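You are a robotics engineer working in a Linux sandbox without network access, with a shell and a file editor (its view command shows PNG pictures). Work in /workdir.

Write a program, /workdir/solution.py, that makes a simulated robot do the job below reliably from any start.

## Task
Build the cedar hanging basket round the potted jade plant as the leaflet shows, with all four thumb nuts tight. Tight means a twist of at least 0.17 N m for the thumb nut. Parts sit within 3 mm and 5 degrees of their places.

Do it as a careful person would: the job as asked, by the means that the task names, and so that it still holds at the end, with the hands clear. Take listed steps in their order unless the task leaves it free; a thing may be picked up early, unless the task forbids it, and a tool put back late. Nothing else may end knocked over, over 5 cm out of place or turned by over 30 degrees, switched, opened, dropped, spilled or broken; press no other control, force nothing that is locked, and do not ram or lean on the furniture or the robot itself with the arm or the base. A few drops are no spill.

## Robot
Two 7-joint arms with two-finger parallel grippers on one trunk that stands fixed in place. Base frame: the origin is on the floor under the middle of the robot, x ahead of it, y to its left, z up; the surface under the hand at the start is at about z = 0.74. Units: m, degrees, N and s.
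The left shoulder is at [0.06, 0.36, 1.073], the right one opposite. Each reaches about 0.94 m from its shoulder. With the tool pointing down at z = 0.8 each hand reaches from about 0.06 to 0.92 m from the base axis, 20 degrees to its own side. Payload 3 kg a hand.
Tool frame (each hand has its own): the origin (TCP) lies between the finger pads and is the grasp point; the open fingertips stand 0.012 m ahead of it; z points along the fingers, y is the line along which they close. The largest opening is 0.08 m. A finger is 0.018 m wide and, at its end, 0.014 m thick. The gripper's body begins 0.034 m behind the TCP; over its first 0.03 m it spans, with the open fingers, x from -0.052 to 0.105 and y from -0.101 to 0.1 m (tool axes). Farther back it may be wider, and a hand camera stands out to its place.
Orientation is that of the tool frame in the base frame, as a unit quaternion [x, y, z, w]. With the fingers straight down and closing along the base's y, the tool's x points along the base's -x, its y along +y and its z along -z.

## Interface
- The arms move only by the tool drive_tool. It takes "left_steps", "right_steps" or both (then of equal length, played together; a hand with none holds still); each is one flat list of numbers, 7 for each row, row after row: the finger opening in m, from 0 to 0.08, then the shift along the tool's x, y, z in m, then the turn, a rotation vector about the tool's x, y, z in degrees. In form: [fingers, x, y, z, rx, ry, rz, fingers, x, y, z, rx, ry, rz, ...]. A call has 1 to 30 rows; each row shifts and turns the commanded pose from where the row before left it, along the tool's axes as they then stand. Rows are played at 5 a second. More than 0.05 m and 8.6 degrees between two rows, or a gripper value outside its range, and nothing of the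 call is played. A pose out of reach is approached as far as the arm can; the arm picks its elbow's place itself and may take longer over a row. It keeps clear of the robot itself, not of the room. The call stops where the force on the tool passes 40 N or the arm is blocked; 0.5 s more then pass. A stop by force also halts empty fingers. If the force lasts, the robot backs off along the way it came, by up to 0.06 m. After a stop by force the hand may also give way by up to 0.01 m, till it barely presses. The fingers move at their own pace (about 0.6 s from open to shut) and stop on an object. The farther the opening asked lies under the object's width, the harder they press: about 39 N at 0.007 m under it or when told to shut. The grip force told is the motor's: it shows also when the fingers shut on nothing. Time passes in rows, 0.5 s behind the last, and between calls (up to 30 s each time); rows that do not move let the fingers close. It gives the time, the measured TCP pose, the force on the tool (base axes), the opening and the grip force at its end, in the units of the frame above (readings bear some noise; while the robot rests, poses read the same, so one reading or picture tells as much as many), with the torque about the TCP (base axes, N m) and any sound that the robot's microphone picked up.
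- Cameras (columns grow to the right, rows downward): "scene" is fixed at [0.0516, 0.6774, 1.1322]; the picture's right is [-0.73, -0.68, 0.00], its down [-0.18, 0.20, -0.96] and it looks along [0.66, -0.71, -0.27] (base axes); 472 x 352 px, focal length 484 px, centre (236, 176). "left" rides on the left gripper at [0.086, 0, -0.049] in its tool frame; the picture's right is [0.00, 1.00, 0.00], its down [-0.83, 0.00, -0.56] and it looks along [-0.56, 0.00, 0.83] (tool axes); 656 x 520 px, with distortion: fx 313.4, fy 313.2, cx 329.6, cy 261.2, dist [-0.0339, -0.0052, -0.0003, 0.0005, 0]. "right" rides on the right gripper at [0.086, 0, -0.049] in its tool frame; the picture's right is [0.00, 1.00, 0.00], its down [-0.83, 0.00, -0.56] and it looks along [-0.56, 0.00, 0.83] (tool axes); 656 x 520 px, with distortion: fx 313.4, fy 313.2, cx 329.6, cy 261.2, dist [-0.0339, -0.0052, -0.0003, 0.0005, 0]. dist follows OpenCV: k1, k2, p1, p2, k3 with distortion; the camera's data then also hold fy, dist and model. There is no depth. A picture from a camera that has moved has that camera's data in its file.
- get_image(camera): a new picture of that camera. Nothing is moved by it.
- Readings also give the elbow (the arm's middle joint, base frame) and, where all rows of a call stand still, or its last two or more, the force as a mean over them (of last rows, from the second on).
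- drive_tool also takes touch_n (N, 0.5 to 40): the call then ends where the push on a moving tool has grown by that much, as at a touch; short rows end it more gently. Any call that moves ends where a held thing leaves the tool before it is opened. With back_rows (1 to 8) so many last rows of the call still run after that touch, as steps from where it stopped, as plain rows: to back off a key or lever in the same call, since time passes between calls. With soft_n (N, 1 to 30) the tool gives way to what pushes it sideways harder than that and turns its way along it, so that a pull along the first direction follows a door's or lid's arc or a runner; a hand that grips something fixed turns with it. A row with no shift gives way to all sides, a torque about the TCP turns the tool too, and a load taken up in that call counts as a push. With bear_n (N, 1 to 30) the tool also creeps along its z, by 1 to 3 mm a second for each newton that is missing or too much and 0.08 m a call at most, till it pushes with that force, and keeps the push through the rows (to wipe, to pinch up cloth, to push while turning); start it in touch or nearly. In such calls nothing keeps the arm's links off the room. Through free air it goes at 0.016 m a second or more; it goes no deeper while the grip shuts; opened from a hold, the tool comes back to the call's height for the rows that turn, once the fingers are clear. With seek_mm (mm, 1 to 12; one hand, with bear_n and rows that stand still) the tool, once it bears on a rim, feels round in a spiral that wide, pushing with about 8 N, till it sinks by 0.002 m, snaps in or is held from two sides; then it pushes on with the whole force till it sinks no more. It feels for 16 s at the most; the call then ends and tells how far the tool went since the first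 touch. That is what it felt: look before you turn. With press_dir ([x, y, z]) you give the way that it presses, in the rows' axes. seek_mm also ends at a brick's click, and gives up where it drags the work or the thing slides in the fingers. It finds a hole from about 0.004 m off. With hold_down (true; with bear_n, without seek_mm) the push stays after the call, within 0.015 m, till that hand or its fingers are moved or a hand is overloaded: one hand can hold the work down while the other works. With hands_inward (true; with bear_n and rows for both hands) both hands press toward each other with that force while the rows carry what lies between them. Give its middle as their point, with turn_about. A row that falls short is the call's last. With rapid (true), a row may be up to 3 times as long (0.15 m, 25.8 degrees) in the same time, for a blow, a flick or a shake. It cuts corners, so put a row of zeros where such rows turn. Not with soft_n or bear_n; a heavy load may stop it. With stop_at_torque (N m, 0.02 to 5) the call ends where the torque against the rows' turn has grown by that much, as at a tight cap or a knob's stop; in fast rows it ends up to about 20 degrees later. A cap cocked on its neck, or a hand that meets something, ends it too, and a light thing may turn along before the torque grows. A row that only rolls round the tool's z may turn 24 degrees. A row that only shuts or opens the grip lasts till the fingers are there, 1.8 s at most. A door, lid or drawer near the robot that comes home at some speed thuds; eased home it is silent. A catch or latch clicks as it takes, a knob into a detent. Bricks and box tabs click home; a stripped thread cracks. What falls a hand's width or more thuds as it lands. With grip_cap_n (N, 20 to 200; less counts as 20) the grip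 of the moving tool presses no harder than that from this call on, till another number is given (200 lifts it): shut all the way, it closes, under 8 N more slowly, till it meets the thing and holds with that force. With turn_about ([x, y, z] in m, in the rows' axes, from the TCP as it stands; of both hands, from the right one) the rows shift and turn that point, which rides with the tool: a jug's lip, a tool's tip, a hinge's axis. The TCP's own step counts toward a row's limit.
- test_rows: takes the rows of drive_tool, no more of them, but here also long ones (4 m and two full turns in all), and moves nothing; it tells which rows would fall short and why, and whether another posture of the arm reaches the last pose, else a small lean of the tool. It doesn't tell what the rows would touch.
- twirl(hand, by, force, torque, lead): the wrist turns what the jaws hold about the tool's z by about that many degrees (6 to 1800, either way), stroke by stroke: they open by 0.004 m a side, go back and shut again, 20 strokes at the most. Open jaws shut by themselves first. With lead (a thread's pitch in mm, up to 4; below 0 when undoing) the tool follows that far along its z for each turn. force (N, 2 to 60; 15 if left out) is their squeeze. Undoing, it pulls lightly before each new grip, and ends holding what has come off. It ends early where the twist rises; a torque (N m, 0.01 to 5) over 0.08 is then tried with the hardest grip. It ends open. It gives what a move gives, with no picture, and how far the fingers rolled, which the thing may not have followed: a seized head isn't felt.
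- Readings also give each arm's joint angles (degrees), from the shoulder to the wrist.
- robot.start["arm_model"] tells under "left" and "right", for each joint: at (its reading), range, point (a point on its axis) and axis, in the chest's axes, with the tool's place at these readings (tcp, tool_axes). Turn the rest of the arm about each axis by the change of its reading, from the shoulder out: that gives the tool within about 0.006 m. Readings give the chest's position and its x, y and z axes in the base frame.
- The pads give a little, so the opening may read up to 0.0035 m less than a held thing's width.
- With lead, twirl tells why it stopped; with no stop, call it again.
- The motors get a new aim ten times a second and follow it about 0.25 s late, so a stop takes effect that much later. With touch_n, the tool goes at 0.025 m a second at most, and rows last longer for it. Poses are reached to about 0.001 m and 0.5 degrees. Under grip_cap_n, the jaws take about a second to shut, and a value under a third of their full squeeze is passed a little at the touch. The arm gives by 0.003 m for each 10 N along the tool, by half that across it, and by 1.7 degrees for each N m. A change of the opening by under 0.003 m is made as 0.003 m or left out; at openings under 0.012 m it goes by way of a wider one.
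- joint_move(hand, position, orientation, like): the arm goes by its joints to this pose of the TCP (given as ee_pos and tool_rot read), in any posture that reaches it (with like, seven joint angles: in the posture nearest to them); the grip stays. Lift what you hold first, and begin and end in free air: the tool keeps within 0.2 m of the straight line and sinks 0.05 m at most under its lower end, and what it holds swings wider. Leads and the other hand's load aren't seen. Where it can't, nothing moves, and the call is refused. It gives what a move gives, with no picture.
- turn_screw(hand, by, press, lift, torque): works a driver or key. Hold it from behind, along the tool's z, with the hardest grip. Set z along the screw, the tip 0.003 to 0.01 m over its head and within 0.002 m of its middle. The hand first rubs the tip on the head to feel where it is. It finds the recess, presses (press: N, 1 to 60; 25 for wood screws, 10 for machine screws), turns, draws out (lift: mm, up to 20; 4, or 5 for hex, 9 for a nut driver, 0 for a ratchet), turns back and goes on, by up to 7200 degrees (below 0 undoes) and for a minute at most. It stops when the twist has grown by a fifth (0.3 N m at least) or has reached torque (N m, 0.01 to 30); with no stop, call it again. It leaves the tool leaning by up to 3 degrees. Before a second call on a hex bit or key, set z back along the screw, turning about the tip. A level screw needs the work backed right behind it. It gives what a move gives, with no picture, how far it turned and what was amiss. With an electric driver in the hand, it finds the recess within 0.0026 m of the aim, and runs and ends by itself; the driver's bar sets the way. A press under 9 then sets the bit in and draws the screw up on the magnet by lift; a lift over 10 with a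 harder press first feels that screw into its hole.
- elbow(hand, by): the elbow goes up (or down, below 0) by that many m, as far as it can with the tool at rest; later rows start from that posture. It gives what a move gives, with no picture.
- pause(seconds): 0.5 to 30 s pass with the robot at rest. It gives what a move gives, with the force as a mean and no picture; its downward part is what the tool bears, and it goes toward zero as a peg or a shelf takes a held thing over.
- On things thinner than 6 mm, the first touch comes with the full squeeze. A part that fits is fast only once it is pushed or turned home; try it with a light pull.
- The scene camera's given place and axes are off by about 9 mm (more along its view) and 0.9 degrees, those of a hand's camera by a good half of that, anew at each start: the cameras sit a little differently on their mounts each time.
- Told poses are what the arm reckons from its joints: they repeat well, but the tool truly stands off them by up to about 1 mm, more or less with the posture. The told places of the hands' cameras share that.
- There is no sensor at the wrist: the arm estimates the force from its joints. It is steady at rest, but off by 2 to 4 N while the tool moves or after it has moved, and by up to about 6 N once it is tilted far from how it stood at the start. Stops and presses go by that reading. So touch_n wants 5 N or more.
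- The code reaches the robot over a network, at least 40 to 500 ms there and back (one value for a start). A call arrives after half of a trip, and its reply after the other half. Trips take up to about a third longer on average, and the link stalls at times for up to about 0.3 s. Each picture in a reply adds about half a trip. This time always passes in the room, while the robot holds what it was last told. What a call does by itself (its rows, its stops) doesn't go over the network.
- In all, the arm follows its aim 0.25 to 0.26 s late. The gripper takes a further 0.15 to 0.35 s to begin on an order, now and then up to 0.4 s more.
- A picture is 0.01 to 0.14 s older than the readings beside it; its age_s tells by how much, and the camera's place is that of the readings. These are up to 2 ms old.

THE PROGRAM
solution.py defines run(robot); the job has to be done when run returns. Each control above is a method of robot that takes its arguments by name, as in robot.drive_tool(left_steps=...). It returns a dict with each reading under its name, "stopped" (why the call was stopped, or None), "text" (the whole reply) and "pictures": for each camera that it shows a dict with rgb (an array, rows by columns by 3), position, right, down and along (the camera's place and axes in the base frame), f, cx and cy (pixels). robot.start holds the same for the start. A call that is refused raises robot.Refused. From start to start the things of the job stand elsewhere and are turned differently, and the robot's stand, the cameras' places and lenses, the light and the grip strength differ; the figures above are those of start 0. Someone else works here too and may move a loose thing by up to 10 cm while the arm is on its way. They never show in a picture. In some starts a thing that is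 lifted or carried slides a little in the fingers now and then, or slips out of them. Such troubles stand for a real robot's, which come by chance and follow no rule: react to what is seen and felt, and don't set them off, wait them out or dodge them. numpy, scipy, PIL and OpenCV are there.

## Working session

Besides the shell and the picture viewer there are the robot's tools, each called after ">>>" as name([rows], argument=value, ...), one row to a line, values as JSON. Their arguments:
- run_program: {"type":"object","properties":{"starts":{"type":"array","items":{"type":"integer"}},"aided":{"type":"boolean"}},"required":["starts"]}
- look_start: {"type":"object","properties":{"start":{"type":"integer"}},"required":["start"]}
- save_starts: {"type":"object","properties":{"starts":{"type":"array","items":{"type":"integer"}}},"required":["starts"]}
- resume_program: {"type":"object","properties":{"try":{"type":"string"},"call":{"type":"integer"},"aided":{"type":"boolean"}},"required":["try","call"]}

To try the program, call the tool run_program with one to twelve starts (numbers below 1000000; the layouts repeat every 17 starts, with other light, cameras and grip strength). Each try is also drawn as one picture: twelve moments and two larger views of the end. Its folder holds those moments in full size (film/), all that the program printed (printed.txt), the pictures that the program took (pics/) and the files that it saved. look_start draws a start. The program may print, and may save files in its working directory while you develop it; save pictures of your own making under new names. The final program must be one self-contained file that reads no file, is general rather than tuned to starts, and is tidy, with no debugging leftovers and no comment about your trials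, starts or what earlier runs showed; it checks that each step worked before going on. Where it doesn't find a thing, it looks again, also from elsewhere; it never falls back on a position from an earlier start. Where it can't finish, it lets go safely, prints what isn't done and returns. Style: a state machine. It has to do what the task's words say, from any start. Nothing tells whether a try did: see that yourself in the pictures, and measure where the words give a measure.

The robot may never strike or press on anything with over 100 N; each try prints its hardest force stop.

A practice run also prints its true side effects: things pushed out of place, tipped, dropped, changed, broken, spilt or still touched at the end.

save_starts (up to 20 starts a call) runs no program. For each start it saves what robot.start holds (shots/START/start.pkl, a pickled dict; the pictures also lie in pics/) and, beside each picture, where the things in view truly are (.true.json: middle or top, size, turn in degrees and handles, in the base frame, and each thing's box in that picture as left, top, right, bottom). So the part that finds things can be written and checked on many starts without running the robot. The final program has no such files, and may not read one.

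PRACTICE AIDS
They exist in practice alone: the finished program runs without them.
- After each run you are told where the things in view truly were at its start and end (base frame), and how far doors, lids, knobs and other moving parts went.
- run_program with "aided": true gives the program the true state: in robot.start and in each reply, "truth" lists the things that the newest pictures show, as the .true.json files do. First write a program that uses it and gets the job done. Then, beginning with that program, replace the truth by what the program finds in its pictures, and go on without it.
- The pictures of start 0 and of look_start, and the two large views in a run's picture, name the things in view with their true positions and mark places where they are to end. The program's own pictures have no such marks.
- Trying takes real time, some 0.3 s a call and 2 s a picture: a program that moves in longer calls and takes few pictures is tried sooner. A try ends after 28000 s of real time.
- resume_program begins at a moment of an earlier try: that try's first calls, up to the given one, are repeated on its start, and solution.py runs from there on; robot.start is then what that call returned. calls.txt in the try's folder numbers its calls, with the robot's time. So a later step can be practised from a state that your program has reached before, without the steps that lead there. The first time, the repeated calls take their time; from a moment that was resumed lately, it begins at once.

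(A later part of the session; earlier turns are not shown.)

View /workdir/v/m.png

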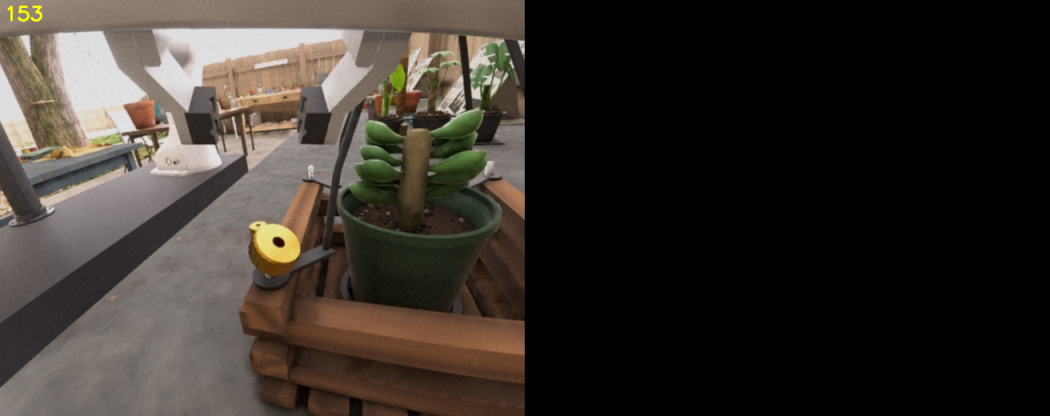

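```bash
cd /workdir; wc -l src/*.py; cat mk.sh; cat src/26_world.py
```

```text
   115 src/10_core.py
   254 src/12_shapes.py
   133 src/15_view.py
   106 src/16_fit.py
   109 src/17_calib.py
   269 src/18_find.py
   220 src/20_arm.py
    95 src/22_room.py
   123 src/24_grips.py
   516 src/26_world.py
   372 src/30_skills.py
   173 src/40_job.py
    28 src/x_arm0.py
    30 src/x_drop.py
    15 src/x_e1.py
    50 src/x_e2.py
    13 src/x_e3.py
    33 src/x_e4.py
    33 src/x_exp.py
   111 src/x_log.py
     1 src/x_opt.py
    10 src/x_util.py
  2809 total
#!/bin/bash
# usage: mk.sh [extra files]   dev build with logging
cd /workdir; cat src/[0-9]*.py src/x_log.py "$@" > solution.py; python3 -m py_compile solution.py


# ---------------------------------------------------------------- planning

# A thing's way to a goal pose in one grip, and the loose things that have to go first.
Move = namedtuple("Move", "arm thing grip goal blockers")


class Stroke(namedtuple("Stroke", "arm pitch low high")):
    """The yaws between which an arm's hand, at one pitch, can turn at a rod without meeting the hanger."""

    @property
    def width(self):
        return self.high - self.low

    @property
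    def middle(self):
        return (self.low + self.high) / 2


# Turned like this and standing about here, the basket offers each rod to one of the arms.
NUT_SITE = flat_pose(0.57, -0.04, 0, 0)
LEAST_STROKE, SHORT_STROKE = 60, 45
UPPER_WORKS = np.vstack([SEATS[shape][0](shape.cloud) for shape in (PLANT, HANGER)])
OPEN_BASKET = np.vstack([FLOOR.cloud] + [seat(shape.cloud) for shape in (SLAT, PLANT) for seat in SEATS[shape]])
WHOLE_BASKET = np.vstack([OPEN_BASKET, SEATS[HANGER][0](HANGER.cloud)])


class World:
    """Where everything is, and what the hands can do there."""

    def __init__(self, arms, level, things, free, fixed):
        self.arms, self.level, self.things, self.free, self.fixed = arms, level, things, free, fixed
        self.floor = next(thing for thing in things if thing.shape is FLOOR)
        self.goal, self.tight = None, []

    def loose(self, shape):
        return [thing for thing in self.things if thing.shape is shape and thing.loose]

    @property
    def standing(self):
        return [thing for thing in self.things if thing.base not in self.arms]

    def built(self, shape=None):
        return [thing for thing in self.things if thing.base is self.floor and shape in (None, thing.shape)]

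    def open_seats(self, shape):
        """The seats that are next for a kind of part."""
        seats = [seat for seat in SEATS[shape] if all(seat.gap(thing.place)[0] > 0.016 for thing in self.built(shape))]
        return [seat for seat in seats if seat.p[2] < seats[0].p[2] + 0.001]

    def settle(self, part):
        """Counts a part as built in if it sits in an open seat; a nut, if it sits on its rod."""
        place = self.floor.pose.inverse() @ part.pose
        highest, tilt, turn = (THREAD_LENGTH, 8.0, 180.0) if part.shape is NUT else (0.0, 2.5, 4.0)
        for seat in self.open_seats(part.shape):
            aside, above = np.linalg.norm((place.p - seat.p)[:2]), place.p[2] - seat.p[2]
            if aside < 0.0022 and -0.006 < above < highest + 0.003 and place.tilt < tilt and abs(wrap(place.yaw - seat.yaw, 180)) < turn:
                part.base, part.place = self.floor, flat_pose(*place.p[:2], seat.p[2] + np.clip(above, 0, highest), place.yaw)
        return not part.loose

    def threaded(self, part):
        """Whether a part is a nut that has taken hold of a rod."""
        place = self.floor.pose.inverse()(part.pose.p)
        return part.shape is NUT and np.linalg.norm(np.abs(place[:2]) - ROD_OFFSET) < 0.005 and place[2] < ROD_TOP + 0.005

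    def seat_of(self, part):
        return min(SEATS[part.shape], key=lambda seat: seat.gap(part.place)[0])

    def stays(self, part, views):
        """Whether a part that was built in is still in its seat, as far as the views show it."""
        seen = Thing(part.shape, part.pose)
        share, count = fit(seen, views, [thing for thing in self.things if thing is not part], KNOWN, (0.004, 0.002))
        return count < 30 or share > 0.35 and (self.floor.pose @ self.seat_of(part)).gap(seen.pose)[0] < 0.0045

    def room(self, *without):
        return Room([thing for thing in self.things if thing not in without], self.fixed, self.level)

    def access(self, arm, tool, opening, room, margin=0.0):
        """The loose things in the hand's way down to a pose; None if it can't go there."""
        if not (arm.chain.reaches(tool) and arm.chain.reaches(tool.raised(HOVER))):
            return None
        return room.in_the_way(approach_hulls(arm, tool, opening), margin)

    # ------------------------------------------------------------ routes

    @staticmethod
    def lowest(arm, corners, room, margin):
        """The corners of a way, raised to the least height at which it is clear; None if there is no such height."""
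        def clear(tool):
            hulls = arm_hulls(arm, tool, max(arm.opening, arm.width))
            hulls += thing_hull(arm.load.shape, (tool @ arm.load.place).raised(-margin), 0.004) if arm.load else []
            return (arm.chain.reaches(tool, 0.003, 3.0) or cramped and tool.gap(arm.pose)[0] < 0.08) and room.clear(hulls, margin)

        cramped = not arm.chain.reaches(arm.pose, 0.003, 3.0)
        for z in np.arange(min(corner.p[2] for corner in corners), 1.26, 0.015):
            higher = [corner.raised(max(0.0, z - corner.p[2])) for corner in corners]
            corners = [new if arm.chain.reaches(new, 0.008, 3.0) else old for new, old in zip(higher, corners)]
            way = corners[:1] + [tool for a, b in zip(corners, corners[1:]) for tool in arm.chain.path(a, b, 0.02, 6.0)]
            if all(map(clear, way[::4] + way)):
                return corners
        return None

    def route(self, arm, goal):
        """Corners of a way up, across and down to a tool pose, as low as it is clear; if need be by a detour."""
        room = self.room(arm.load)
        corners = arm.load and self.low_route(arm, goal, room)
        detours = [[Pose([x, y * arm.side, 1.1], end.R)] for x, y in ((0.56, 0.2), (0.66, 0.05)) for end in (goal, arm.pose)]
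        first, last = map(arm.chain.straightened, (arm.pose, goal))
        for detour, margin in product([[]] + detours, (0.012, 0.003, -0.001)):
            corners = corners or self.lowest(arm, [arm.pose, *first, *detour, *last, goal], room, margin)
        if not corners:
            raise Trouble("no clear way for the %s hand" % arm.name)
        return corners + [goal]

    def low_route(self, arm, goal, room):
        """Corners of a way that keeps a load near the table, round the basket rather than over it; or None."""
        load = arm.load

        def height(tool):
            return (load.shape.cloud @ (tool.R @ load.place.R)[2]).min() + tool(load.place.p)[2] - self.level

        def toil(a, b):
            return 0.002 + np.hypot(*(b.p - a.p)[:2]) * (0.025 + (height(a) + height(b)) / 2) + 0.03 * abs(b.p[2] - a.p[2])

        low = goal.raised(0.02 - height(goal))
        stops = [low.shifted(at_height(self.floor.pose(0.21 * np.array([x, y, 0])) - goal(load.place.p), 0))
                 for x, y in product((-1, 0, 1), repeat=2) if x or y]
        stops = [stop for stop in stops if stop(load.place.p)[0] > NEAREST + 0.02] + [low]
        stops = [arm.pose] + list(filter(arm.chain.reaches, stops)) + [goal]
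        costs, legs = np.array([[toil(a, b) for b in stops] for a in stops]), {}
        while len(legs) < 30:
            way, before = [len(stops) - 1], dijkstra(costs, indices=0, return_predecessors=True)[1]
            while way[0] > 0:
                way.insert(0, before[way[0]])
            if way[0] < 0:
                break
            untried = next((leg for leg in zip(way, way[1:]) if leg not in legs), None)
            if untried is None:
                return [corner for leg in zip(way, way[1:]) for corner in legs[leg]]
            a, b = (stops[i] for i in untried)
            leg = legs[untried] = self.lowest(arm, [a, b], room, 0.012)
            costs[untried] = toil(*leg) + 0.03 * (leg[0].gap(a)[0] + leg[1].gap(b)[0]) if leg else np.inf
        return None

    def outlook(self, arm, over):
        """A tool pose beside the one that holds the load over its seat, for a second view of the rods."""
        outward, asides = at_height((over @ arm.load.place).p - self.floor.pose.p, 0), []
        if arm.load.shape is SLAT:
            asides = [outward, 0.7 * outward, -outward]
        if arm.load.shape is NUT:
            side = over.R[:, 1] * np.copysign(1, over.R[:, 1] @ (arm.pose.p - over.p))
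            asides = [way * length * side + out * unit(outward) for length, out in ((0.05, 0.04), (0.035, 0), (0.02, 0)) for way in (1, -1)]
        room = self.room(arm.load)
        tools = sorted(map(over.shifted, asides), key=lambda tool: tool(arm.load.place.p)[0] < NEAREST + 0.07)
        return next((tool for tool in tools if self.access(arm, tool, arm.width, room) == []
                     and room.clear(thing_hull(arm.load.shape, tool @ arm.load.place))), over)

    # ------------------------------------------------------------ single moves

    def strain(self, arm, tool):
        posture = arm.chain.posture(tool)
        return 3 * max(0.0, 0.08 - posture.spare) + abs(posture.roll - arm.chain.roll_range.mean()) / 1500

    def grips(self, thing, uses):
        """The ways to reach for a thing where it is, as (cost, arm, grip)."""
        found = [(grip.cost + self.strain(arm, thing.pose @ grip.pose), arm, grip)
                 for grip in GRIPS[thing.shape] if grip.use in uses
                 for arm in self.arms if arm.chain.reaches(thing.pose @ grip.pose)]
        return sorted(found, key=lambda entry: entry[0])

    def transfer(self, things, goals, uses):
        """The best move of one of the things to one of the poses that goals(arm, grip) gives, or None."""
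        options = []
        for thing in things:
            for cost, arm, grip in self.grips(thing, uses):
                options += [(cost + self.strain(arm, goal @ grip.pose) + thing.pose.gap(goal)[0] + thing.pose.gap(goal)[1] / 900,
                             Move(arm, thing, grip, goal, None)) for goal in goals(arm, grip) if arm.chain.reaches(goal @ grip.pose)]
        options.sort(key=lambda option: option[0])
        rooms, best = {}, None
        for margin in (0.0015, 0.0):
            for _, move in options:
                if move.thing not in rooms:
                    rooms[move.thing] = self.room(move.thing)
                blockers = []
                for pose in (move.thing.pose, move.goal):
                    met = self.access(move.arm, pose @ move.grip.pose, move.grip.opening, rooms[move.thing], margin)
                    blockers = None if met is None else blockers + [thing for thing in met if thing not in blockers]
                    if blockers is None or best and len(blockers) >= len(best.blockers):
                        break
                else:
                    best = move._replace(blockers=blockers)
                    if not blockers:
                        return best
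        return best

    def spots(self, thing, kept, axes=None):
        """Poses for a thing on the bare table outside the cells `kept`, the nearest first; upright unless axes are given."""
        taken = ~self.free | kept | footprint([Thing(FLOOR, self.goal or self.floor.pose)], 0.11 if thing.shape.tall else 0.03)
        for other in self.things:
            if other is not thing:
                wide = thing.shape.tall and other.shape.tall or PLANT in (thing.shape, other.shape)
                taken = taken | footprint([other], 0.05 if wide else 0.028)
        turns = range(-150, 181, 30)
        if axes is None:
            axes = spin("z", thing.pose.yaw)
            turns = {SLAT: range(-90, 91, 30), HANGER: (-30, 0, 30), PLANT: (-45, 0, 45, 90)}.get(thing.shape, (0,))
        found = []
        for turn in turns:
            turned = lying(thing.shape, spin("z", turn) @ axes, thing.pose.p, self.level)
            outline = stencil(thing.shape, turned.R, growth=0.005).astype(np.float32)
            overlap = cv2.filter2D(taken.astype(np.float32), -1, outline)
            places = GRID[::12, ::12][overlap[::12, ::12] < 0.5]
            far = [np.linalg.norm(places - arm.chain.shoulder[:2], axis=1) > 0.76 for arm in self.arms]
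            costs = np.linalg.norm(places - turned.p[:2], axis=1) + turned.gap(thing.pose)[1] / 1000 + 0.08 * np.any(far, 0)
            found += [(cost, Pose([*place, turned.p[2]], turned.R)) for cost, place, out in zip(costs, places, np.all(far, 0)) if not out]
        return [pose for _, pose in sorted(found, key=lambda entry: entry[0])]

    def landing(self, shape, pose):
        """How a part comes to lie when it is let go on the table in a pose."""
        axes = spin("z", pose.yaw) if Thing(shape, pose).upright else pose.R
        if shape is NUT and 30 < pose.tilt < 150:
            axes = spin("z", bearing(pose.R[:, 2])) @ spin("y", min(NUT_TILTS, key=lambda tilt: abs(tilt - pose.tilt)))
        return lying(shape, axes, pose.p, self.level)

    def holds(self, thing, uses, room, count=8):
        """The cheapest few (arm, grip) that nothing hinders."""
        found = []
        for margin in (0.0015, 0.0):
            for _, arm, grip in self.grips(thing, uses):
                if len(found) < count and self.access(arm, thing.pose @ grip.pose, grip.opening, room, margin) == []:
                    found.append((arm, grip))
            if found:
                break
        return found

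    def shift(self, thing, kept, good=None):
        """A move of a thing to the nearest good spot outside the cells `kept`, or None."""
        holds, room = self.holds(thing, (Use.BUILD, Use.CARRY), self.room(thing)), self.later_room(thing)
        good = good or (lambda pose: self.holds(Thing(thing.shape, pose), (Use.BUILD,), room, 1))
        for spot in self.spots(thing, kept)[:400] if holds else []:
            for arm, grip in holds:
                if self.access(arm, spot @ grip.pose, grip.opening + 0.006, room, 0.003) == []:
                    if good(spot):
                        return Move(arm, thing, grip, spot, [])
                    break
        return None

    def rake(self, thing, good=lambda pose: True, room=None):
        """A move that draws a slat nearer, to the first good place or else as far as it goes; or None."""
        room, best = room or self.room(thing), None
        for arm, grip in self.holds(thing, (Use.RAKE,), room, 4):
            way = unit(at_height(-(thing.pose @ grip.pose).R[:, 2], 0))
            if way @ unit(arm.chain.shoulder - thing.pose.p) < 0.3:
                continue
            for length in np.arange(0.01, 0.13, 0.01):
                goal = thing.pose.shifted(length * way)
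                if self.access(arm, goal @ grip.pose, grip.opening, room) != [] or not room.clear(thing_hull(SLAT, goal, 0.015 * (length > 0.02))):
< truncated lines 286-290 >
...       best = Move(arm, thing, grip, goal, [])
        return best

    def make_way(self, blockers, kept):
        """A move that gets one of these things out of the cells `kept`, or else frees one of them; or None."""
        for thing in sorted(blockers, key=lambda thing: thing.pose.p[0]):
            move = self.shift(thing, kept)
            if move:
                return move
        for thing in blockers:
            blocked = self.transfer([thing], lambda arm, grip: [thing.pose], (Use.BUILD, Use.CARRY))
            for other in blocked.blockers if blocked else []:
                move = self.shift(other, kept | around(thing.pose.p, 0.14))
                if move:
                    return move
        return next(filter(None, map(self.rake, blockers)), None)

    def toward(self, things, goals):
        """The next move toward building one of the things in: that move itself, or one that prepares it."""
        direct = self.transfer(things, goals, (Use.BUILD,))
        if direct and not direct.blockers:
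            return direct, True
        if direct:
            kept = around((direct.thing.pose @ direct.grip.pose).p, 0.13) | around(direct.goal.p, 0.13)
            move = self.make_way(direct.blockers, kept)
            if move:
                return move, False
        for thing in sorted(things, key=lambda thing: thing.pose.p[0]):
            def good(pose):
                old, thing.pose = thing.pose, pose
                move = self.transfer([thing], goals, (Use.BUILD,))
                thing.pose = old
                return move and not move.blockers

            raked = self.rake(thing, good)
            move = raked if raked and good(raked.goal) else self.shift(thing, False, good) or raked
            if move:
                return move, False
        move = self.make_way(things, around(self.floor.pose.p, 0.15))
        move = move or self.tug(lambda: any(self.holds(thing, (Use.BUILD, Use.CARRY), self.room(thing), 1) for thing in things))
        if move is None:
            raise Trouble("no way to take the %s" % things[0].shape.name)
        return move, False

    def tug(self, freed):
        """A move that draws the basket away by one of its rods, so far that freed() holds; or None."""
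        start, whole, others = self.floor.pose, self.room(), self.room(self.floor, *self.built())
        for length, seat in product((0.05, 0.08, 0.11, 0.14), SEATS[NUT]):
            way = [start.shifted(part * length * unit(start.R @ at_height(seat.p, 0))) for part in (0.5, 1)]
            if not others.clear([hull for pose in way for hull in thing_hull(FLOOR, pose, 0.002)]):
                continue
            self.floor.pose = way[-1]
            helps = freed() and (not self.built() or self.workable(way[-1], SHORT_STROKE))
            self.floor.pose = start
            width = NUT_WIDTH if seat not in self.open_seats(NUT) else ROD_WIDTH
            for arm, turn, pitch in product(self.arms, (0, 20, -20, 40, -40), NUT_PITCHES) if helps else []:
                grip = Grip(Use.TUG, Pose(seat.p) @ nut_grip(bearing(-seat.p) + turn, pitch).pose, NUT_OPENING, width, 0.0)
                if (arm.chain.reaches(start @ grip.pose) and whole.clear(arm_hulls(arm, start @ grip.pose, grip.opening)[1:])
                        and all(self.access(arm, pose @ grip.pose, grip.opening, others) == [] for pose in way)):
                    return Move(arm, self.floor, grip, way[-1], [])
        return None

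    # ------------------------------------------------------------ parts that have fallen

    def perched(self, part):
        """Whether a part is a slat that lies or leans on something."""
        on_end = abs(part.pose.R[2, 0]) > 0.99 and part.pose.p[2] < self.level + 0.105
        return part.loose and part.shape is SLAT and part.pose.p[2] > self.level + 0.0135 and not on_end

    def lay_flat(self, slat, good):
        """A move that lays a slat on a good spot of the table, with that face up that is uppermost now; or None."""
        pose = slat.pose @ rolled(180 * (slat.pose.R[2, 1:].sum() < 0))
        roll = rolled(-90 * (pose.R[2, 1] > pose.R[2, 2]))
        slat.pose = pose @ roll
        move = self.shift(slat, False, lambda spot: good(spot @ roll.inverse())) if slat.pose.tilt < 60 else None
        slat.pose = pose
        return move and move._replace(grip=move.grip._replace(use=Use.CARRY, pose=roll @ move.grip.pose), goal=move.goal @ roll.inverse())

    def swings(self, part, room):
        """The swings that suit the way a part lies, as (arm, swing, the loose things in the way)."""
        for swing in SWINGS.get(part.shape, []):
            tool = part.pose @ swing.grip.pose
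            if swing.before[2] @ part.pose.R[2] > (0.75 if part.shape is SLAT else 0.95):
                for arm in sorted(self.arms, key=lambda arm: self.strain(arm, tool)):
                    met = self.access(arm, tool, swing.grip.opening, room)
                    if met is not None:
                        yield arm, swing, met

    def toward_upright(self, part):
        """The next move toward getting a part to lie on the table the right way up."""
        room, later = self.room(part), self.later_room(part)

        def good(spot):
            landed = Thing(part.shape, self.landing(part.shape, spot))
            if landed.upright:
                return self.holds(landed, (Use.BUILD,), later, 1)
            return any(swing.helps and not met for _, swing, met in self.swings(landed, room))

        move = self.perched(part) and self.lay_flat(part, good)
        if move:
            return move
        options = list(self.swings(part, room))
        free = [[(arm, swing) for arm, swing, met in options if not met and swing.helps == helps] for helps in (True, False)]
        for arm, swing in free[0][:6] + free[1][:4]:
            for spot in self.spots(part, False, swing.after)[:1500]:
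                spot = spot.raised(0.002 * (part.shape is NUT))
                if self.access(arm, spot @ swing.grip.pose, swing.grip.opening, room, 0.003) == [] and good(spot):
                    return Move(arm, part, swing.grip, spot, [])
        move = self.lay_flat(part, good) if part.shape is SLAT and not self.perched(part) else None
        move = move or self.make_way(min([met for _, _, met in options if met], key=len, default=[]), around(part.pose.p, 0.14))
        move = move or self.tug(lambda: any(not met for _, _, met in self.swings(part, self.room(part))))
        if move is None:
            raise Trouble("no way to turn the %s the right way up" % part.shape.name)
        return move

    def nut_goals(self, seat, strokes):
        """The nut is set on its rod halfway through a stroke."""
        def goals(arm, grip):
            poses = [Pose(self.floor.pose(seat.p), tool_axes(stroke.middle, stroke.pitch) @ grip.pose.R.T)
                     for stroke in strokes if stroke.arm is arm]
            return [pose for pose in poses if pose.tilt < 1]
        return goals

    def seat_goals(self, shape):
        poses = [self.floor.pose @ seat @ flat_pose(0, 0, 0, yaw) for seat in self.open_seats(shape) for yaw in (0, 180)]
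        return lambda arm, grip: poses

    # ------------------------------------------------------------ where the basket has to stand

    def strokes(self, floor, seat):
        """For each arm and pitch the widest stroke at a rod of the whole basket, with the floor at the pose `floor`."""
        room = Room([], np.vstack([self.fixed, floor(UPPER_WORKS)]), self.level)
        nut = floor(seat.p)
        for pitch, arm in product(NUT_PITCHES, self.arms):
            best, low = Stroke(arm, pitch, 0, 0), None
            for yaw in bearing(floor.p - nut) + np.arange(-50, 51, 5.0):
                tools = [Pose(nut + z * UP, tool_axes(yaw, pitch)) for z in (0.009, 0.035)]
                if all(arm.chain.reaches(tool) and room.clear([(tool, PALM), (tool, FLANGE)] + link_hulls(arm, tool), 0.003)
                       for tool in tools):
                    low = yaw if low is None else low
                    best = Stroke(arm, pitch, low, yaw) if yaw - low > best.width else best
                else:
                    low = None
            yield best

    def workable(self, floor, least=LEAST_STROKE):
        """Whether all nuts can be turned with the floor at this pose."""
        return all(any(stroke.width >= least for stroke in self.strokes(floor, seat)) for seat in SEATS[NUT])

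    def obtainable(self, part, floor):
        """Whether a part that lies far out can be fetched past the basket, with the floor at this pose."""
        room = Room([], np.vstack([self.fixed, floor(WHOLE_BASKET if part.shape is NUT else OPEN_BASKET)]), self.level)
        return self.holds(part, (Use.CARRY,), room, 1) or self.rake(part, lambda pose: False, room)

    def next_rod(self):
        """The seat of a nut that is hardest to work at, and the strokes that leave room to set a nut on there."""
        strokes = {seat: list(self.strokes(self.floor.pose, seat)) for seat in self.open_seats(NUT)}
        seat = min(strokes, key=lambda seat: max(stroke.width for stroke in strokes[seat]))
        return seat, [stroke for stroke in strokes[seat] if stroke.width >= 40]

    def later_room(self, thing):
        """The room round a thing once the whole basket stands at its site."""
        others = [other for other in self.things if other is not thing]
        return Room(others, np.vstack([self.fixed, (self.goal or self.floor.pose)(WHOLE_BASKET)]), self.level)

    def tidy(self, kept=False):
        """A move that puts aside a thing that the whole basket would keep the hands from, or None."""
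        site = self.goal or self.floor.pose
        empty, room = Room([], np.empty((0, 3)), self.level), Room([], site(WHOLE_BASKET), self.level)
        stranded = [thing for thing in self.things if thing.loose and np.linalg.norm(thing.pose.p - site.p) < 0.27
                    and self.holds(thing, (Use.BUILD,), empty, 1) and not self.holds(thing, (Use.BUILD,), room, 1)]
        return next(filter(None, (self.shift(thing, kept) for thing in stranded)), None)

    def sweep(self, goal):
        """The floor's poses on its way to a goal: toward the robot, then sideways, then round."""
        start = self.floor.pose
        corners = [start, Pose([goal.p[0], *start.p[1:]], start.R), Pose(goal.p, start.R), goal]
        poses = [start]
        for a, b in zip(corners, corners[1:]):
            count = int(max(a.gap(b)[0] / 0.03, a.gap(b)[1] / 6)) + 1
            poses += [a.nudged(a.twist_to(b) * (i + 1) / count) for i in range(count)]
        return poses

    def slide(self, goal):
        """A move that slides the basket to a goal, or None."""
        bars = [thing.place for thing in self.built(SLAT)] or RAILS
        grips = [grip for bar in bars if bar.p[2] > max(bar.p[2] for bar in bars) - 0.01 for grip in bar_grips(bar)]
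        whole, others = self.room(), self.room(self.floor, *self.built())
        poses = self.sweep(goal)
        swept = others.in_the_way([hull for pose in poses[1:] for hull in thing_hull(FLOOR, pose, 0.006)])
        options = [(grip.cost + self.strain(arm, self.floor.pose @ grip.pose) + self.strain(arm, goal @ grip.pose), arm, grip)
                   for grip in grips for arm in self.arms if swept is not None]
        best = None
        for _, arm, grip in sorted(options, key=lambda option: option[0]):
            met = [self.access(arm, pose @ grip.pose, grip.opening, others if i else whole) for i, pose in enumerate(poses[::2] + [goal])]
            rolls = [arm.chain.posture(pose @ grip.pose).roll for pose in poses]
            if None not in met and np.ptp(rolls) < 150:
                blockers = list(dict.fromkeys(sum(met, swept)))
                if best is None or len(blockers) < len(best.blockers):
                    best = Move(arm, self.floor, grip, goal, blockers)
                if len(blockers) == len(swept):
                    break
        return best

    def toward_site(self):
        """The next move toward getting the basket to a workable place with room round it; None once it is there."""
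        if self.built(PLANT):
            return None if self.workable(self.floor.pose, SHORT_STROKE) else self.tug(lambda: True)
        self.goal = self.goal or self.site()
        if self.goal is None:
            return self.tidy()
        move = self.slide(self.goal)
        kept = footprint([Thing(FLOOR, pose) for pose in self.sweep(self.goal)], 0.015)
        if move and move.blockers:
            tools = [around((pose @ move.grip.pose).p, 0.12) for pose in (self.floor.pose, self.goal)]
            tall = any(thing.shape.tall for thing in move.blockers)
            move = self.make_way(move.blockers, kept | np.any(tools, 0) if tall else kept)
        elif move:
            move = self.tidy(kept) or move
        if move is None:
            self.goal = None
            raise Trouble("no way to bring the basket within reach")
        return move

    def sites(self):
        """Poses for the floor near NUT_SITE, those first that take the least moving of things and keep off the table's edge."""
        start, others = self.floor.pose, self.room(self.floor, *self.built())
        options = []
        for dx, dy, turn in product(np.arange(-0.06, 0.05, 0.02), np.arange(-0.1, 0.11, 0.02), (-10, -5, 0, 5)):
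            goal = flat_pose(*NUT_SITE.p[:2] + (dx, dy), self.level, start.yaw + wrap(NUT_SITE.yaw - start.yaw, 90) + turn)
            hulls = [hull for pose in self.sweep(goal)[1:] for hull in thing_hull(FLOOR, pose, 0.006)]
            met = others.in_the_way(hulls + thing_hull(FLOOR, goal, 0.045))
            if met is not None:
                near = sum(thing.shape.tall and np.linalg.norm(thing.pose.p - goal.p) < 0.22 for thing in others.things)
                options.append((len(met) + near + 4 * np.hypot(dx, dy) + 30 * max(0, -dx - 0.02) + abs(turn) / 50, goal))
        return [goal for _, goal in sorted(options, key=lambda option: option[0])]

    def site(self):
        """A better pose for the floor, at which the nuts can be turned and the far parts fetched; None if it may stay."""
        far = [part for part in self.things if part.loose and not self.grips(part, (Use.BUILD,))]
        for wanted in (far, []):
            def suits(floor, least):
                return all(self.obtainable(part, floor) for part in wanted) and self.workable(floor, least)

            if suits(self.floor.pose, LEAST_STROKE):
                return None
            for least, goal in product((LEAST_STROKE + 10, LEAST_STROKE + 5), self.sites()):
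                if suits(goal, least) and self.slide(goal):
                    return goal if np.any(np.array(goal.gap(self.floor.pose)) > (0.008, 2.0)) else None
        raise Trouble("no place for the basket")


def around(point, radius):
    return np.linalg.norm(GRID - point[:2], axis=2) < radius
```

```bash
cd /workdir; cat src/30_skills.py
```

```text
# ---------------------------------------------------------------- handling things

IN_HAND = {SLAT: (0.003, 0.0004, 0.002, 1.0, 4.0, 1.0), PLANT: (0.002, 0.001, 0.002, 3.0, 0.7, 0),
           HANGER: (0.002, 0.0004, 0.002, 1.5, 4.0, 2.0), NUT: (0.0007, 0.0003, 0.0015, 0.5, 3.0, 0)}
# The points of a part that lead the way onto the rods or into the ring, and how well they have to be lined up.
LEADS = {SLAT: (np.array([[-ROD_OFFSET, 0, -0.01], [ROD_OFFSET, 0, -0.01]]), 0.0011), PLANT: (np.zeros((1, 3)), 0.0012),
         HANGER: (CORNERS, 0.0011), NUT: (np.array([[0, 0, -0.008]]), 0.0007)}
THREAD_TURN = 6 * 360                 # a nut meets its seat after about so many degrees
FULL_TWIST = 0.36                     # N m; about all that the pads can pass on to a nut
PROOF_TWIST = 0.22                    # N m; a nut that bears this is tight


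class Hands:
    """What the hands do. Each skill checks its result and raises Trouble if it is not as it should be."""

    def __init__(self, world):
        self.world = world
        self.lay = None               # how the thing that was taken last lay before

    # ------------------------------------------------------------ going and looking

    def follow_route(self, arm, tool):
        *corners, tool = self.world.route(arm, tool)
        arm.cruise(*corners)
        if corners[-1].gap(tool)[0] > 0.001:
            arm.cruise(tool)

    def park(self, arm):
        if arm.pose.gap(arm.parking)[0] > 0.02:
            self.follow_route(arm, arm.parking)

    def travel(self, arm, tool):
        for other in self.world.arms:
            if other is not arm:
                self.park(other)
        self.follow_route(arm, tool)

    def locate(self, thing, views, give=STANDING, material=None):
        """Fits a thing to the views, of which the last one has to show it; in the end only by one material, if given."""
        before, scene = thing.pose, self.world.standing
        share, count = fit(thing, views[-1:], scene, give, (0.008, 0.004, 0.002), riders=thing.slats(scene))
        if share < 0.4 or count < 10:
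            thing.pose = before
            raise Trouble("the %s is not where it should be" % thing.shape.name)
        fit(thing, views, scene, give, (0.003, 0.0015), material)

    def recognise(self, part, view):
        """Finds out from a close view where and which way up a loose part lies."""
        if not Finder([view], self.world.level).recognise(part, self.world.standing, 0.45):
            raise Trouble("the %s is not where it should be" % part.shape.name)

    def measure_load(self, arm, view):
        """Fits the load's pose in the hand anew. Returns how far it has sunk in the fingers, or None if it is not seen."""
        load, before, trials = arm.load, arm.load.pose, []
        for sag in (0.0, 0.008, 0.016):
            load.pose = before.raised(-sag)
            share, _ = fit(load, [view], self.world.standing, IN_HAND[load.shape], (0.008, 0.004, 0.002, 0.0015), frame=view.tool)
            trials.append(Trial(share - 10 * sag, load.pose))
        best = max(trials, key=lambda trial: trial.share)
        load.pose = best.pose if best.share > 0.35 else before
        view.held = [Thing(load.shape, load.pose)]
        return arm.pose.p[2] - (best.pose @ before.inverse())(arm.pose.p)[2] if best.share > 0.35 else None

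    def watch(self, arm):
        """A picture that shows the load still well in the hand."""
        view = arm.look()
        sunk = self.measure_load(arm, view)
        if sunk is None or sunk > 0.006:
            raise Trouble("the %s has slid in the hand" % arm.load.shape.name)
        return view

    # ------------------------------------------------------------ taking and letting go

    def reach_for(self, move):
        """Brings the open fingers down to their grip, by eye."""
        arm, thing, grip = move.arm, move.thing, move.grip
        arm.opening, planned = grip.opening, thing.pose
        self.travel(arm, (planned @ grip.pose).raised(HOVER))
        views = [arm.look()]
        if thing.loose and grip.use is not Use.RAKE:
            self.recognise(thing, views[0])
            if np.any(np.array(planned.gap(thing.pose)) > (0.015, 12)):
                raise Surprise("the %s lies otherwise than was thought" % thing.shape.name)
        give = ANYHOW if thing.upright and thing.pose.tilt > 1 or self.world.perched(thing) else STANDING
        self.locate(thing, views, give)
        for _ in range(2):
            tool = thing.pose @ grip.pose
            if not self.world.room(thing).clear(approach_hulls(arm, tool.raised(0.001), grip.opening), -0.0015):
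                raise Trouble("the way to the %s is not free" % thing.shape.name)
            way = [tool.shifted(0.035 * unit(UP - tool.R[2, 1] * tool.R[:, 1])), tool] if len(views) == 1 else [tool]
            if not arm.move(*way, step=0.005, rest=3, touch_n=9):
                raise Trouble("the hand met something on its way to the %s" % thing.shape.name)
            arm.aim = arm.pose
            views.append(arm.look())
            self.locate(thing, views, give)
            if np.all(np.array(arm.pose.gap(thing.pose @ grip.pose)) < (0.0025, 2.0)):
                break

    def grasp(self, arm, width):
        arm.jaws(0.0)
        if abs(arm.width - width) > 0.003:
            raise Trouble("the fingers did not close on what they should")

    def take(self, move):
        arm, thing = move.arm, move.thing
        self.reach_for(move)
        nominal = move.grip.pose.inverse()
        place = nominal.shifted(((arm.pose.inverse() @ thing.pose).p - nominal.p) * (1, 0, 1))
        self.grasp(arm, move.grip.width)
        self.lay = thing.pose
        arm.load, thing.base, thing.place = thing, arm, place
        arm.go(arm.aim.raised(0.02), step=0.005)
        self.watch(arm)

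    def let_go(self, arm, opening):
        """Opens the fingers and draws the hand back up."""
        if arm.load:
            arm.load.rest_on(None)
            arm.load = None
        arm.play([opening, opening] + arm.chain.path(arm.aim, arm.aim.raised(0.02), 0.01))
        arm.go(arm.chain.within(arm.aim.raised(HOVER - 0.02)))

    def tool_for(self, arm, pose):
        """The tool's pose that puts the load at a pose."""
        return pose @ arm.load.place.inverse()

    def set_down(self, arm, goal, opening):
        thing = arm.load
        self.travel(arm, self.tool_for(arm, goal.raised(0.02)))
        if self.measure_load(arm, arm.look()) is not None:
            arm.go(self.tool_for(arm, goal.raised(0.006)))
        arm.move(arm.aim.raised(goal.p[2] - thing.pose.p[2] - 0.001), step=0.002, rest=1, touch_n=6)
        self.let_go(arm, opening)
        thing.pose = self.world.landing(thing.shape, Pose(thing.pose.p, goal.R))
        self.recognise(thing, arm.look())

    # ------------------------------------------------------------ moving things on the table

    def perform(self, move):
        """Carries out a move that prepares the building."""
        arm, thing, grip = move.arm, move.thing, move.grip
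        if grip.use in (Use.SLIDE, Use.TUG):
            self.slide(move)
        elif grip.use is Use.RAKE:
            self.rake(move)
        else:
            self.take(move)
            self.set_down(arm, move.goal, grip.opening)

    def slide(self, move):
        arm, floor = move.arm, move.thing
        self.reach_for(move)
        self.grasp(arm, move.grip.width)
        hold = floor.pose.inverse() @ arm.aim
        way = [pose @ hold for pose in (self.world.sweep(move.goal) if move.grip.use is Use.SLIDE else (floor.pose, move.goal))]
        arrived = arm.play([pose for a, b in zip(way, way[1:]) for pose in arm.chain.path(a, b, 0.016, 4.0)] + way[-1:] * 2)
        floor.pose = flat_pose(*(arm.pose @ hold.inverse()).p[:2], self.world.level, (arm.pose @ hold.inverse()).yaw)
        self.let_go(arm, move.grip.opening)
        self.locate(floor, [arm.look()])
        if not arrived:
            raise Trouble("the basket stuck on its way")
        self.world.goal = None

    def rake(self, move):
        """Draws a slat nearer. The hand leaves by the way it came, since the wrist may be bent back there."""
        arm, slat = move.arm, move.thing
        shift = at_height(move.goal.p - slat.pose.p, 0)
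        self.reach_for(move)
        start = arm.aim
        arm.move(start.shifted(shift), step=0.005, rest=1, touch_n=15)
        slat.pose, pivot = slat.pose.shifted(shift - 0.003 * unit(shift)), Pose(arm.pose.p)
        arm.go(start, start.raised(HOVER), start.raised(HOVER).shifted(shift), step=0.015)
        view = arm.look()
        arm.go(start.raised(HOVER))
        poses = [pivot @ flat_pose(0, 0, 0, turn) @ pivot.inverse() @ slat.pose for turn in range(-30, 31, 5)]
        if not Finder([view], self.world.level).place(slat, poses, self.world.standing, 0.45):
            raise Trouble("the slat is not where it should be")

    # ------------------------------------------------------------ building parts in

    def line_up(self, arm, seat):
        """Brings the load to just above the rods' tips, over its seat (a pose in the floor's frame).

        Returns the level shift that is still to be made on the way down.
        """
        load, floor = arm.load, self.world.floor
        leads, tolerance = LEADS[load.shape]
        entry = seat.raised(ROD_TOP - seat.p[2] - load.shape.low[2])
        self.travel(arm, self.world.outlook(arm, self.tool_for(arm, (floor.pose @ entry).raised(0.015))))
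        views = []
        for attempt in range(5):
            if attempt:
                tool = self.tool_for(arm, self.corrected(load, (floor.pose @ entry).raised(0.004)))
                arm.go(tool.raised(0.01), tool, step=0.02)
            views = views[:1] + [self.watch(arm)]
            self.locate(floor, views, KNOWN, "steel" if load.shape is NUT else None)
            misses = ((floor.pose @ entry)(leads) - load.pose(leads)) * (1, 1, 0)
            if attempt and np.linalg.norm(misses, axis=1).max() < tolerance:
                break
        return 0.6 * misses.mean(0)

    @staticmethod
    def corrected(load, goal):
        """The goal, but with as much of the load's present turn as is too small for the wrist to set right."""
        twist = load.pose.twist_to(goal)
        twist[3:5] *= np.degrees(np.linalg.norm(twist[3:5])) > 0.8
        twist[5] *= load.shape is not NUT and abs(np.degrees(twist[5])) > 0.25
        return load.pose.nudged(twist)

    def enter(self, arm, seat):
        """Lines the load up and lowers it past the rods' tips. If it catches, lifts it again and returns False."""
        miss = self.line_up(arm, seat)
        held, start = arm.load.place, arm.aim
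        free = arm.move(start.shifted(miss - 0.014 * UP), step=0.002, rest=3, touch_n=9)
        self.watch(arm)
        if free and held.gap(arm.load.place)[1] < 2.0:
            return True
        arm.go(start.raised(0.01), step=0.005)
        return False

    def lower(self, arm, goal, wiggle):
        """Lowers the load into its seat; with a wiggle, after lifting and turning it a little. False if it sticks."""
        part = arm.load
        if wiggle:
            arm.move(arm.aim.raised(0.005), step=0.002, rest=3)
            self.watch(arm)
            arm.move(self.tool_for(arm, Pose(at_height(goal.p, part.pose.p[2] + 0.002), spin("z", wiggle) @ goal.R)), rest=2)
        for above, step in ((0.004, 0.005), (-0.001, 0.002)):
            drop = goal.p[2] + above - part.pose.p[2]
            if drop < 0 and not arm.move(arm.aim.raised(drop), step=step, rest=2, touch_n=9):
                break
        return part.pose.p[2] - goal.p[2] < 0.005

    def build_in(self, move):
        """Takes a slat, the plant or the hanger and lowers it into its seat."""
        arm, part, floor = move.arm, move.thing, self.world.floor
        seat = floor.pose.inverse() @ move.goal
        self.take(move)
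        if not any(self.enter(arm, seat) for _ in range(3)):
            raise Trouble("the %s catches on its way in" % part.shape.name)
        if not any(self.lower(arm, floor.pose @ seat, wiggle) for wiggle in (0, 0.5, -0.5)):
            raise Trouble("the %s sticks above its seat" % part.shape.name)
        hold = part.place.inverse()
        self.let_go(arm, move.grip.opening)
        part.pose = flat_pose(*part.pose.p[:2], (floor.pose @ seat).p[2], part.pose.yaw)
        self.inspect(arm, part)
        if part.shape is PLANT:
            self.centre(move._replace(grip=move.grip._replace(pose=Pose(move.grip.pose.p, hold.R))), seat)
        if not self.world.settle(part):
            raise Trouble("the %s does not sit in its seat" % part.shape.name)

    def inspect(self, arm, part):
        """Measures the basket and a part that was just put into it, in one picture."""
        view = arm.look()
        self.locate(self.world.floor, [view], KNOWN)
        self.locate(part, [view], KNOWN if part.shape is PLANT else SEATED)

    def measure_leaves(self, arm, plant):
        """Measures the plant's yaw in a picture from right above it."""
        axes = tool_axes(arm.pose.yaw + 180, 20)
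        self.travel(arm, Pose(plant.pose.p + 0.34 * UP - axes @ arm.lens.mount.p, axes))
        view = arm.look()
        offsets = np.arange(0.008, 0.027, 0.001)[:, None, None] * circle(UP, 180)
        yaw = leaf_yaw(offsets, view.sample("green", view.project(plant.pose.p + 0.13 * UP + offsets)))
        plant.pose = Pose(plant.pose.p, spin("z", plant.pose.yaw + wrap(yaw - plant.pose.yaw, 180)))

    def centre(self, move, seat):
        """The ring leaves the pot more play than its place allows: this sets it right, by its trunk."""
        arm, plant, grip = move.arm, move.thing, move.grip
        lead = np.zeros(6)
        for attempt in range(4):
            self.measure_leaves(arm, plant)
            miss = plant.pose.twist_to(self.world.floor.pose @ seat) * (1, 1, 0, 0, 0, 1)
            if np.linalg.norm(miss[:2]) < 0.0013 and abs(np.degrees(miss[5])) < 2.5:
                break
            lead += 0.7 * miss * (attempt > 0)
            start, end = plant.pose @ grip.pose, plant.pose.nudged(miss + lead) @ grip.pose
            arm.go(start.raised(HOVER))
            arm.go(start, step=0.01)
            self.grasp(arm, grip.width)
            arm.move(start.raised(0.004), end.raised(0.004), end, step=0.002, turn=2.0, rest=2, touch_n=12)
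            self.let_go(arm, grip.opening)
            plant.pose = plant.pose.nudged(miss)
            self.inspect(arm, plant)

    def start_nut(self, move):
        """Takes a nut and sets it on its rod."""
        arm, nut, floor = move.arm, move.thing, self.world.floor
        seat = floor.pose.inverse() @ move.goal
        self.take(move)
        miss = self.line_up(arm, seat)
        depth = (floor.pose @ seat).p[2] + THREAD_LENGTH - nut.pose.p[2]
        arm.move(arm.aim.shifted(at_height(miss, depth - 0.001)), step=0.0015, rest=2, touch_n=7)
        if nut.pose.p[2] - (floor.pose @ seat).p[2] > THREAD_LENGTH + 0.0025:
            arm.play([arm.aim] * 2, bear_n=8, seek_mm=3, press_dir=[float(v) for v in -UP @ arm.pose.R])
        self.watch(arm)
        if nut.pose.p[2] - (floor.pose @ seat).p[2] > THREAD_LENGTH + 0.0025:
            raise Trouble("the nut did not go onto its rod")
        self.let_go(arm, move.grip.opening)
        self.inspect(arm, nut)
        if not self.world.settle(nut):
            raise Trouble("the nut does not sit on its rod")

    def tighten(self, nut):
        """Turns a nut down, stroke by stroke, till it has stood the twist three times running."""
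        world, seat = self.world, self.world.seat_of(nut)
        stroke = max(world.strokes(world.floor.pose, seat), key=lambda s: min(s.width, 100) + s.pitch - s.arm.pose.gap(nut.pose)[0])
        if stroke.width < 30:
            raise Trouble("there is no room to turn the nut")
        arm = stroke.arm
        self.reach_for(Move(arm, nut, nut_grip(stroke.middle - nut.pose.yaw, stroke.pitch), nut.pose, []))
        axis = at_height(nut.pose.p, world.level + seat.p[2])

        def tool(yaw):
            return nut_grip(yaw, stroke.pitch).pose.shifted(axis)

        turned, stood, unloaded = 0.0, 0, []
        while stood < 3:
            if turned > THREAD_TURN + 720:
                raise Trouble("the nut does not tighten")
            arrived = arm.play([NUT_OPENING] + arm.chain.path(arm.aim, tool(stroke.high)) + [tool(stroke.high), 0.0])
            if not arrived or abs(arm.width - NUT_WIDTH) > 0.003:
                raise Trouble("the fingers did not close on the nut")
            unloaded.append(arm.torque[2])
            limit = (FULL_TWIST if turned < THREAD_TURN + 180 else PROOF_TWIST) + np.median(unloaded) - arm.torque[2]
            width, pace = (min(stroke.width, 45), 2.5) if stood or turned + stroke.width > THREAD_TURN - 60 else (stroke.width, 8.0)
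            free = arm.move(tool(stroke.high - width), turn=pace, rest=1, stop_at_torque=float(max(limit, 0.1)))
            if not free and "torque" not in arm.stopped:
                raise Trouble("the hand was stopped at the nut: %s" % arm.stopped)
            turned += wrap(stroke.high - arm.pose.yaw - 180)
            stood = 0 if free else stood + 1
        self.let_go(arm, NUT_OPENING)
        nut.place = Pose(seat.p)
        self.inspect(arm, nut)
        above, nut.place = nut.place.p[2] - seat.p[2], Pose(seat.p)
        if above > 0.003:
            raise Trouble("the nut is stuck above its seat")
        world.tight.append(nut)

    def overview(self, arm):
        """A picture of the whole basket from an arm's side."""
        floor = self.world.floor.pose
        yaw = bearing(floor.p - arm.chain.shoulder)
        self.travel(arm, Pose(floor.p - 0.05 * heading(yaw) + 0.37 * UP, tool_axes(yaw, 5)))
        return arm.look()

    # ------------------------------------------------------------ after trouble

    def free(self, arm):
        """Puts down what a hand still holds: on a free spot, or if that has failed, right where it is. Then raises the hand."""
        load, world = arm.load, self.world
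        if load:
            arm.jaws(0.0)
            self.measure_load(arm, arm.look())
        if load and arm.width > 0.003 and not world.threaded(load):
            lay, self.lay = self.lay, None
            if lay:
                return self.put_away(arm, lay)
            arm.move(arm.aim.raised(world.level - load.cloud[:, 2].min()), step=0.005, rest=1, touch_n=6)
        if load or arm.pose.p[2] < world.level + 0.3:
            self.let_go(arm, min(max(arm.opening, arm.width + 0.008, 0.02), OPEN))

    def put_away(self, arm, lay):
        load, opening = arm.load, min(arm.width + 0.012, OPEN)
        room = self.world.room(load)
        for spot in self.world.spots(load, False, None if Thing(load.shape, lay).upright else lay.R):
            if self.world.access(arm, self.tool_for(arm, spot), opening, room, 0.003) == []:
                arm.move(arm.aim.raised(0.02), step=0.005, rest=1)
                return self.set_down(arm, spot, opening)
        raise Trouble("there is no room to put the %s down" % load.shape.name)
```

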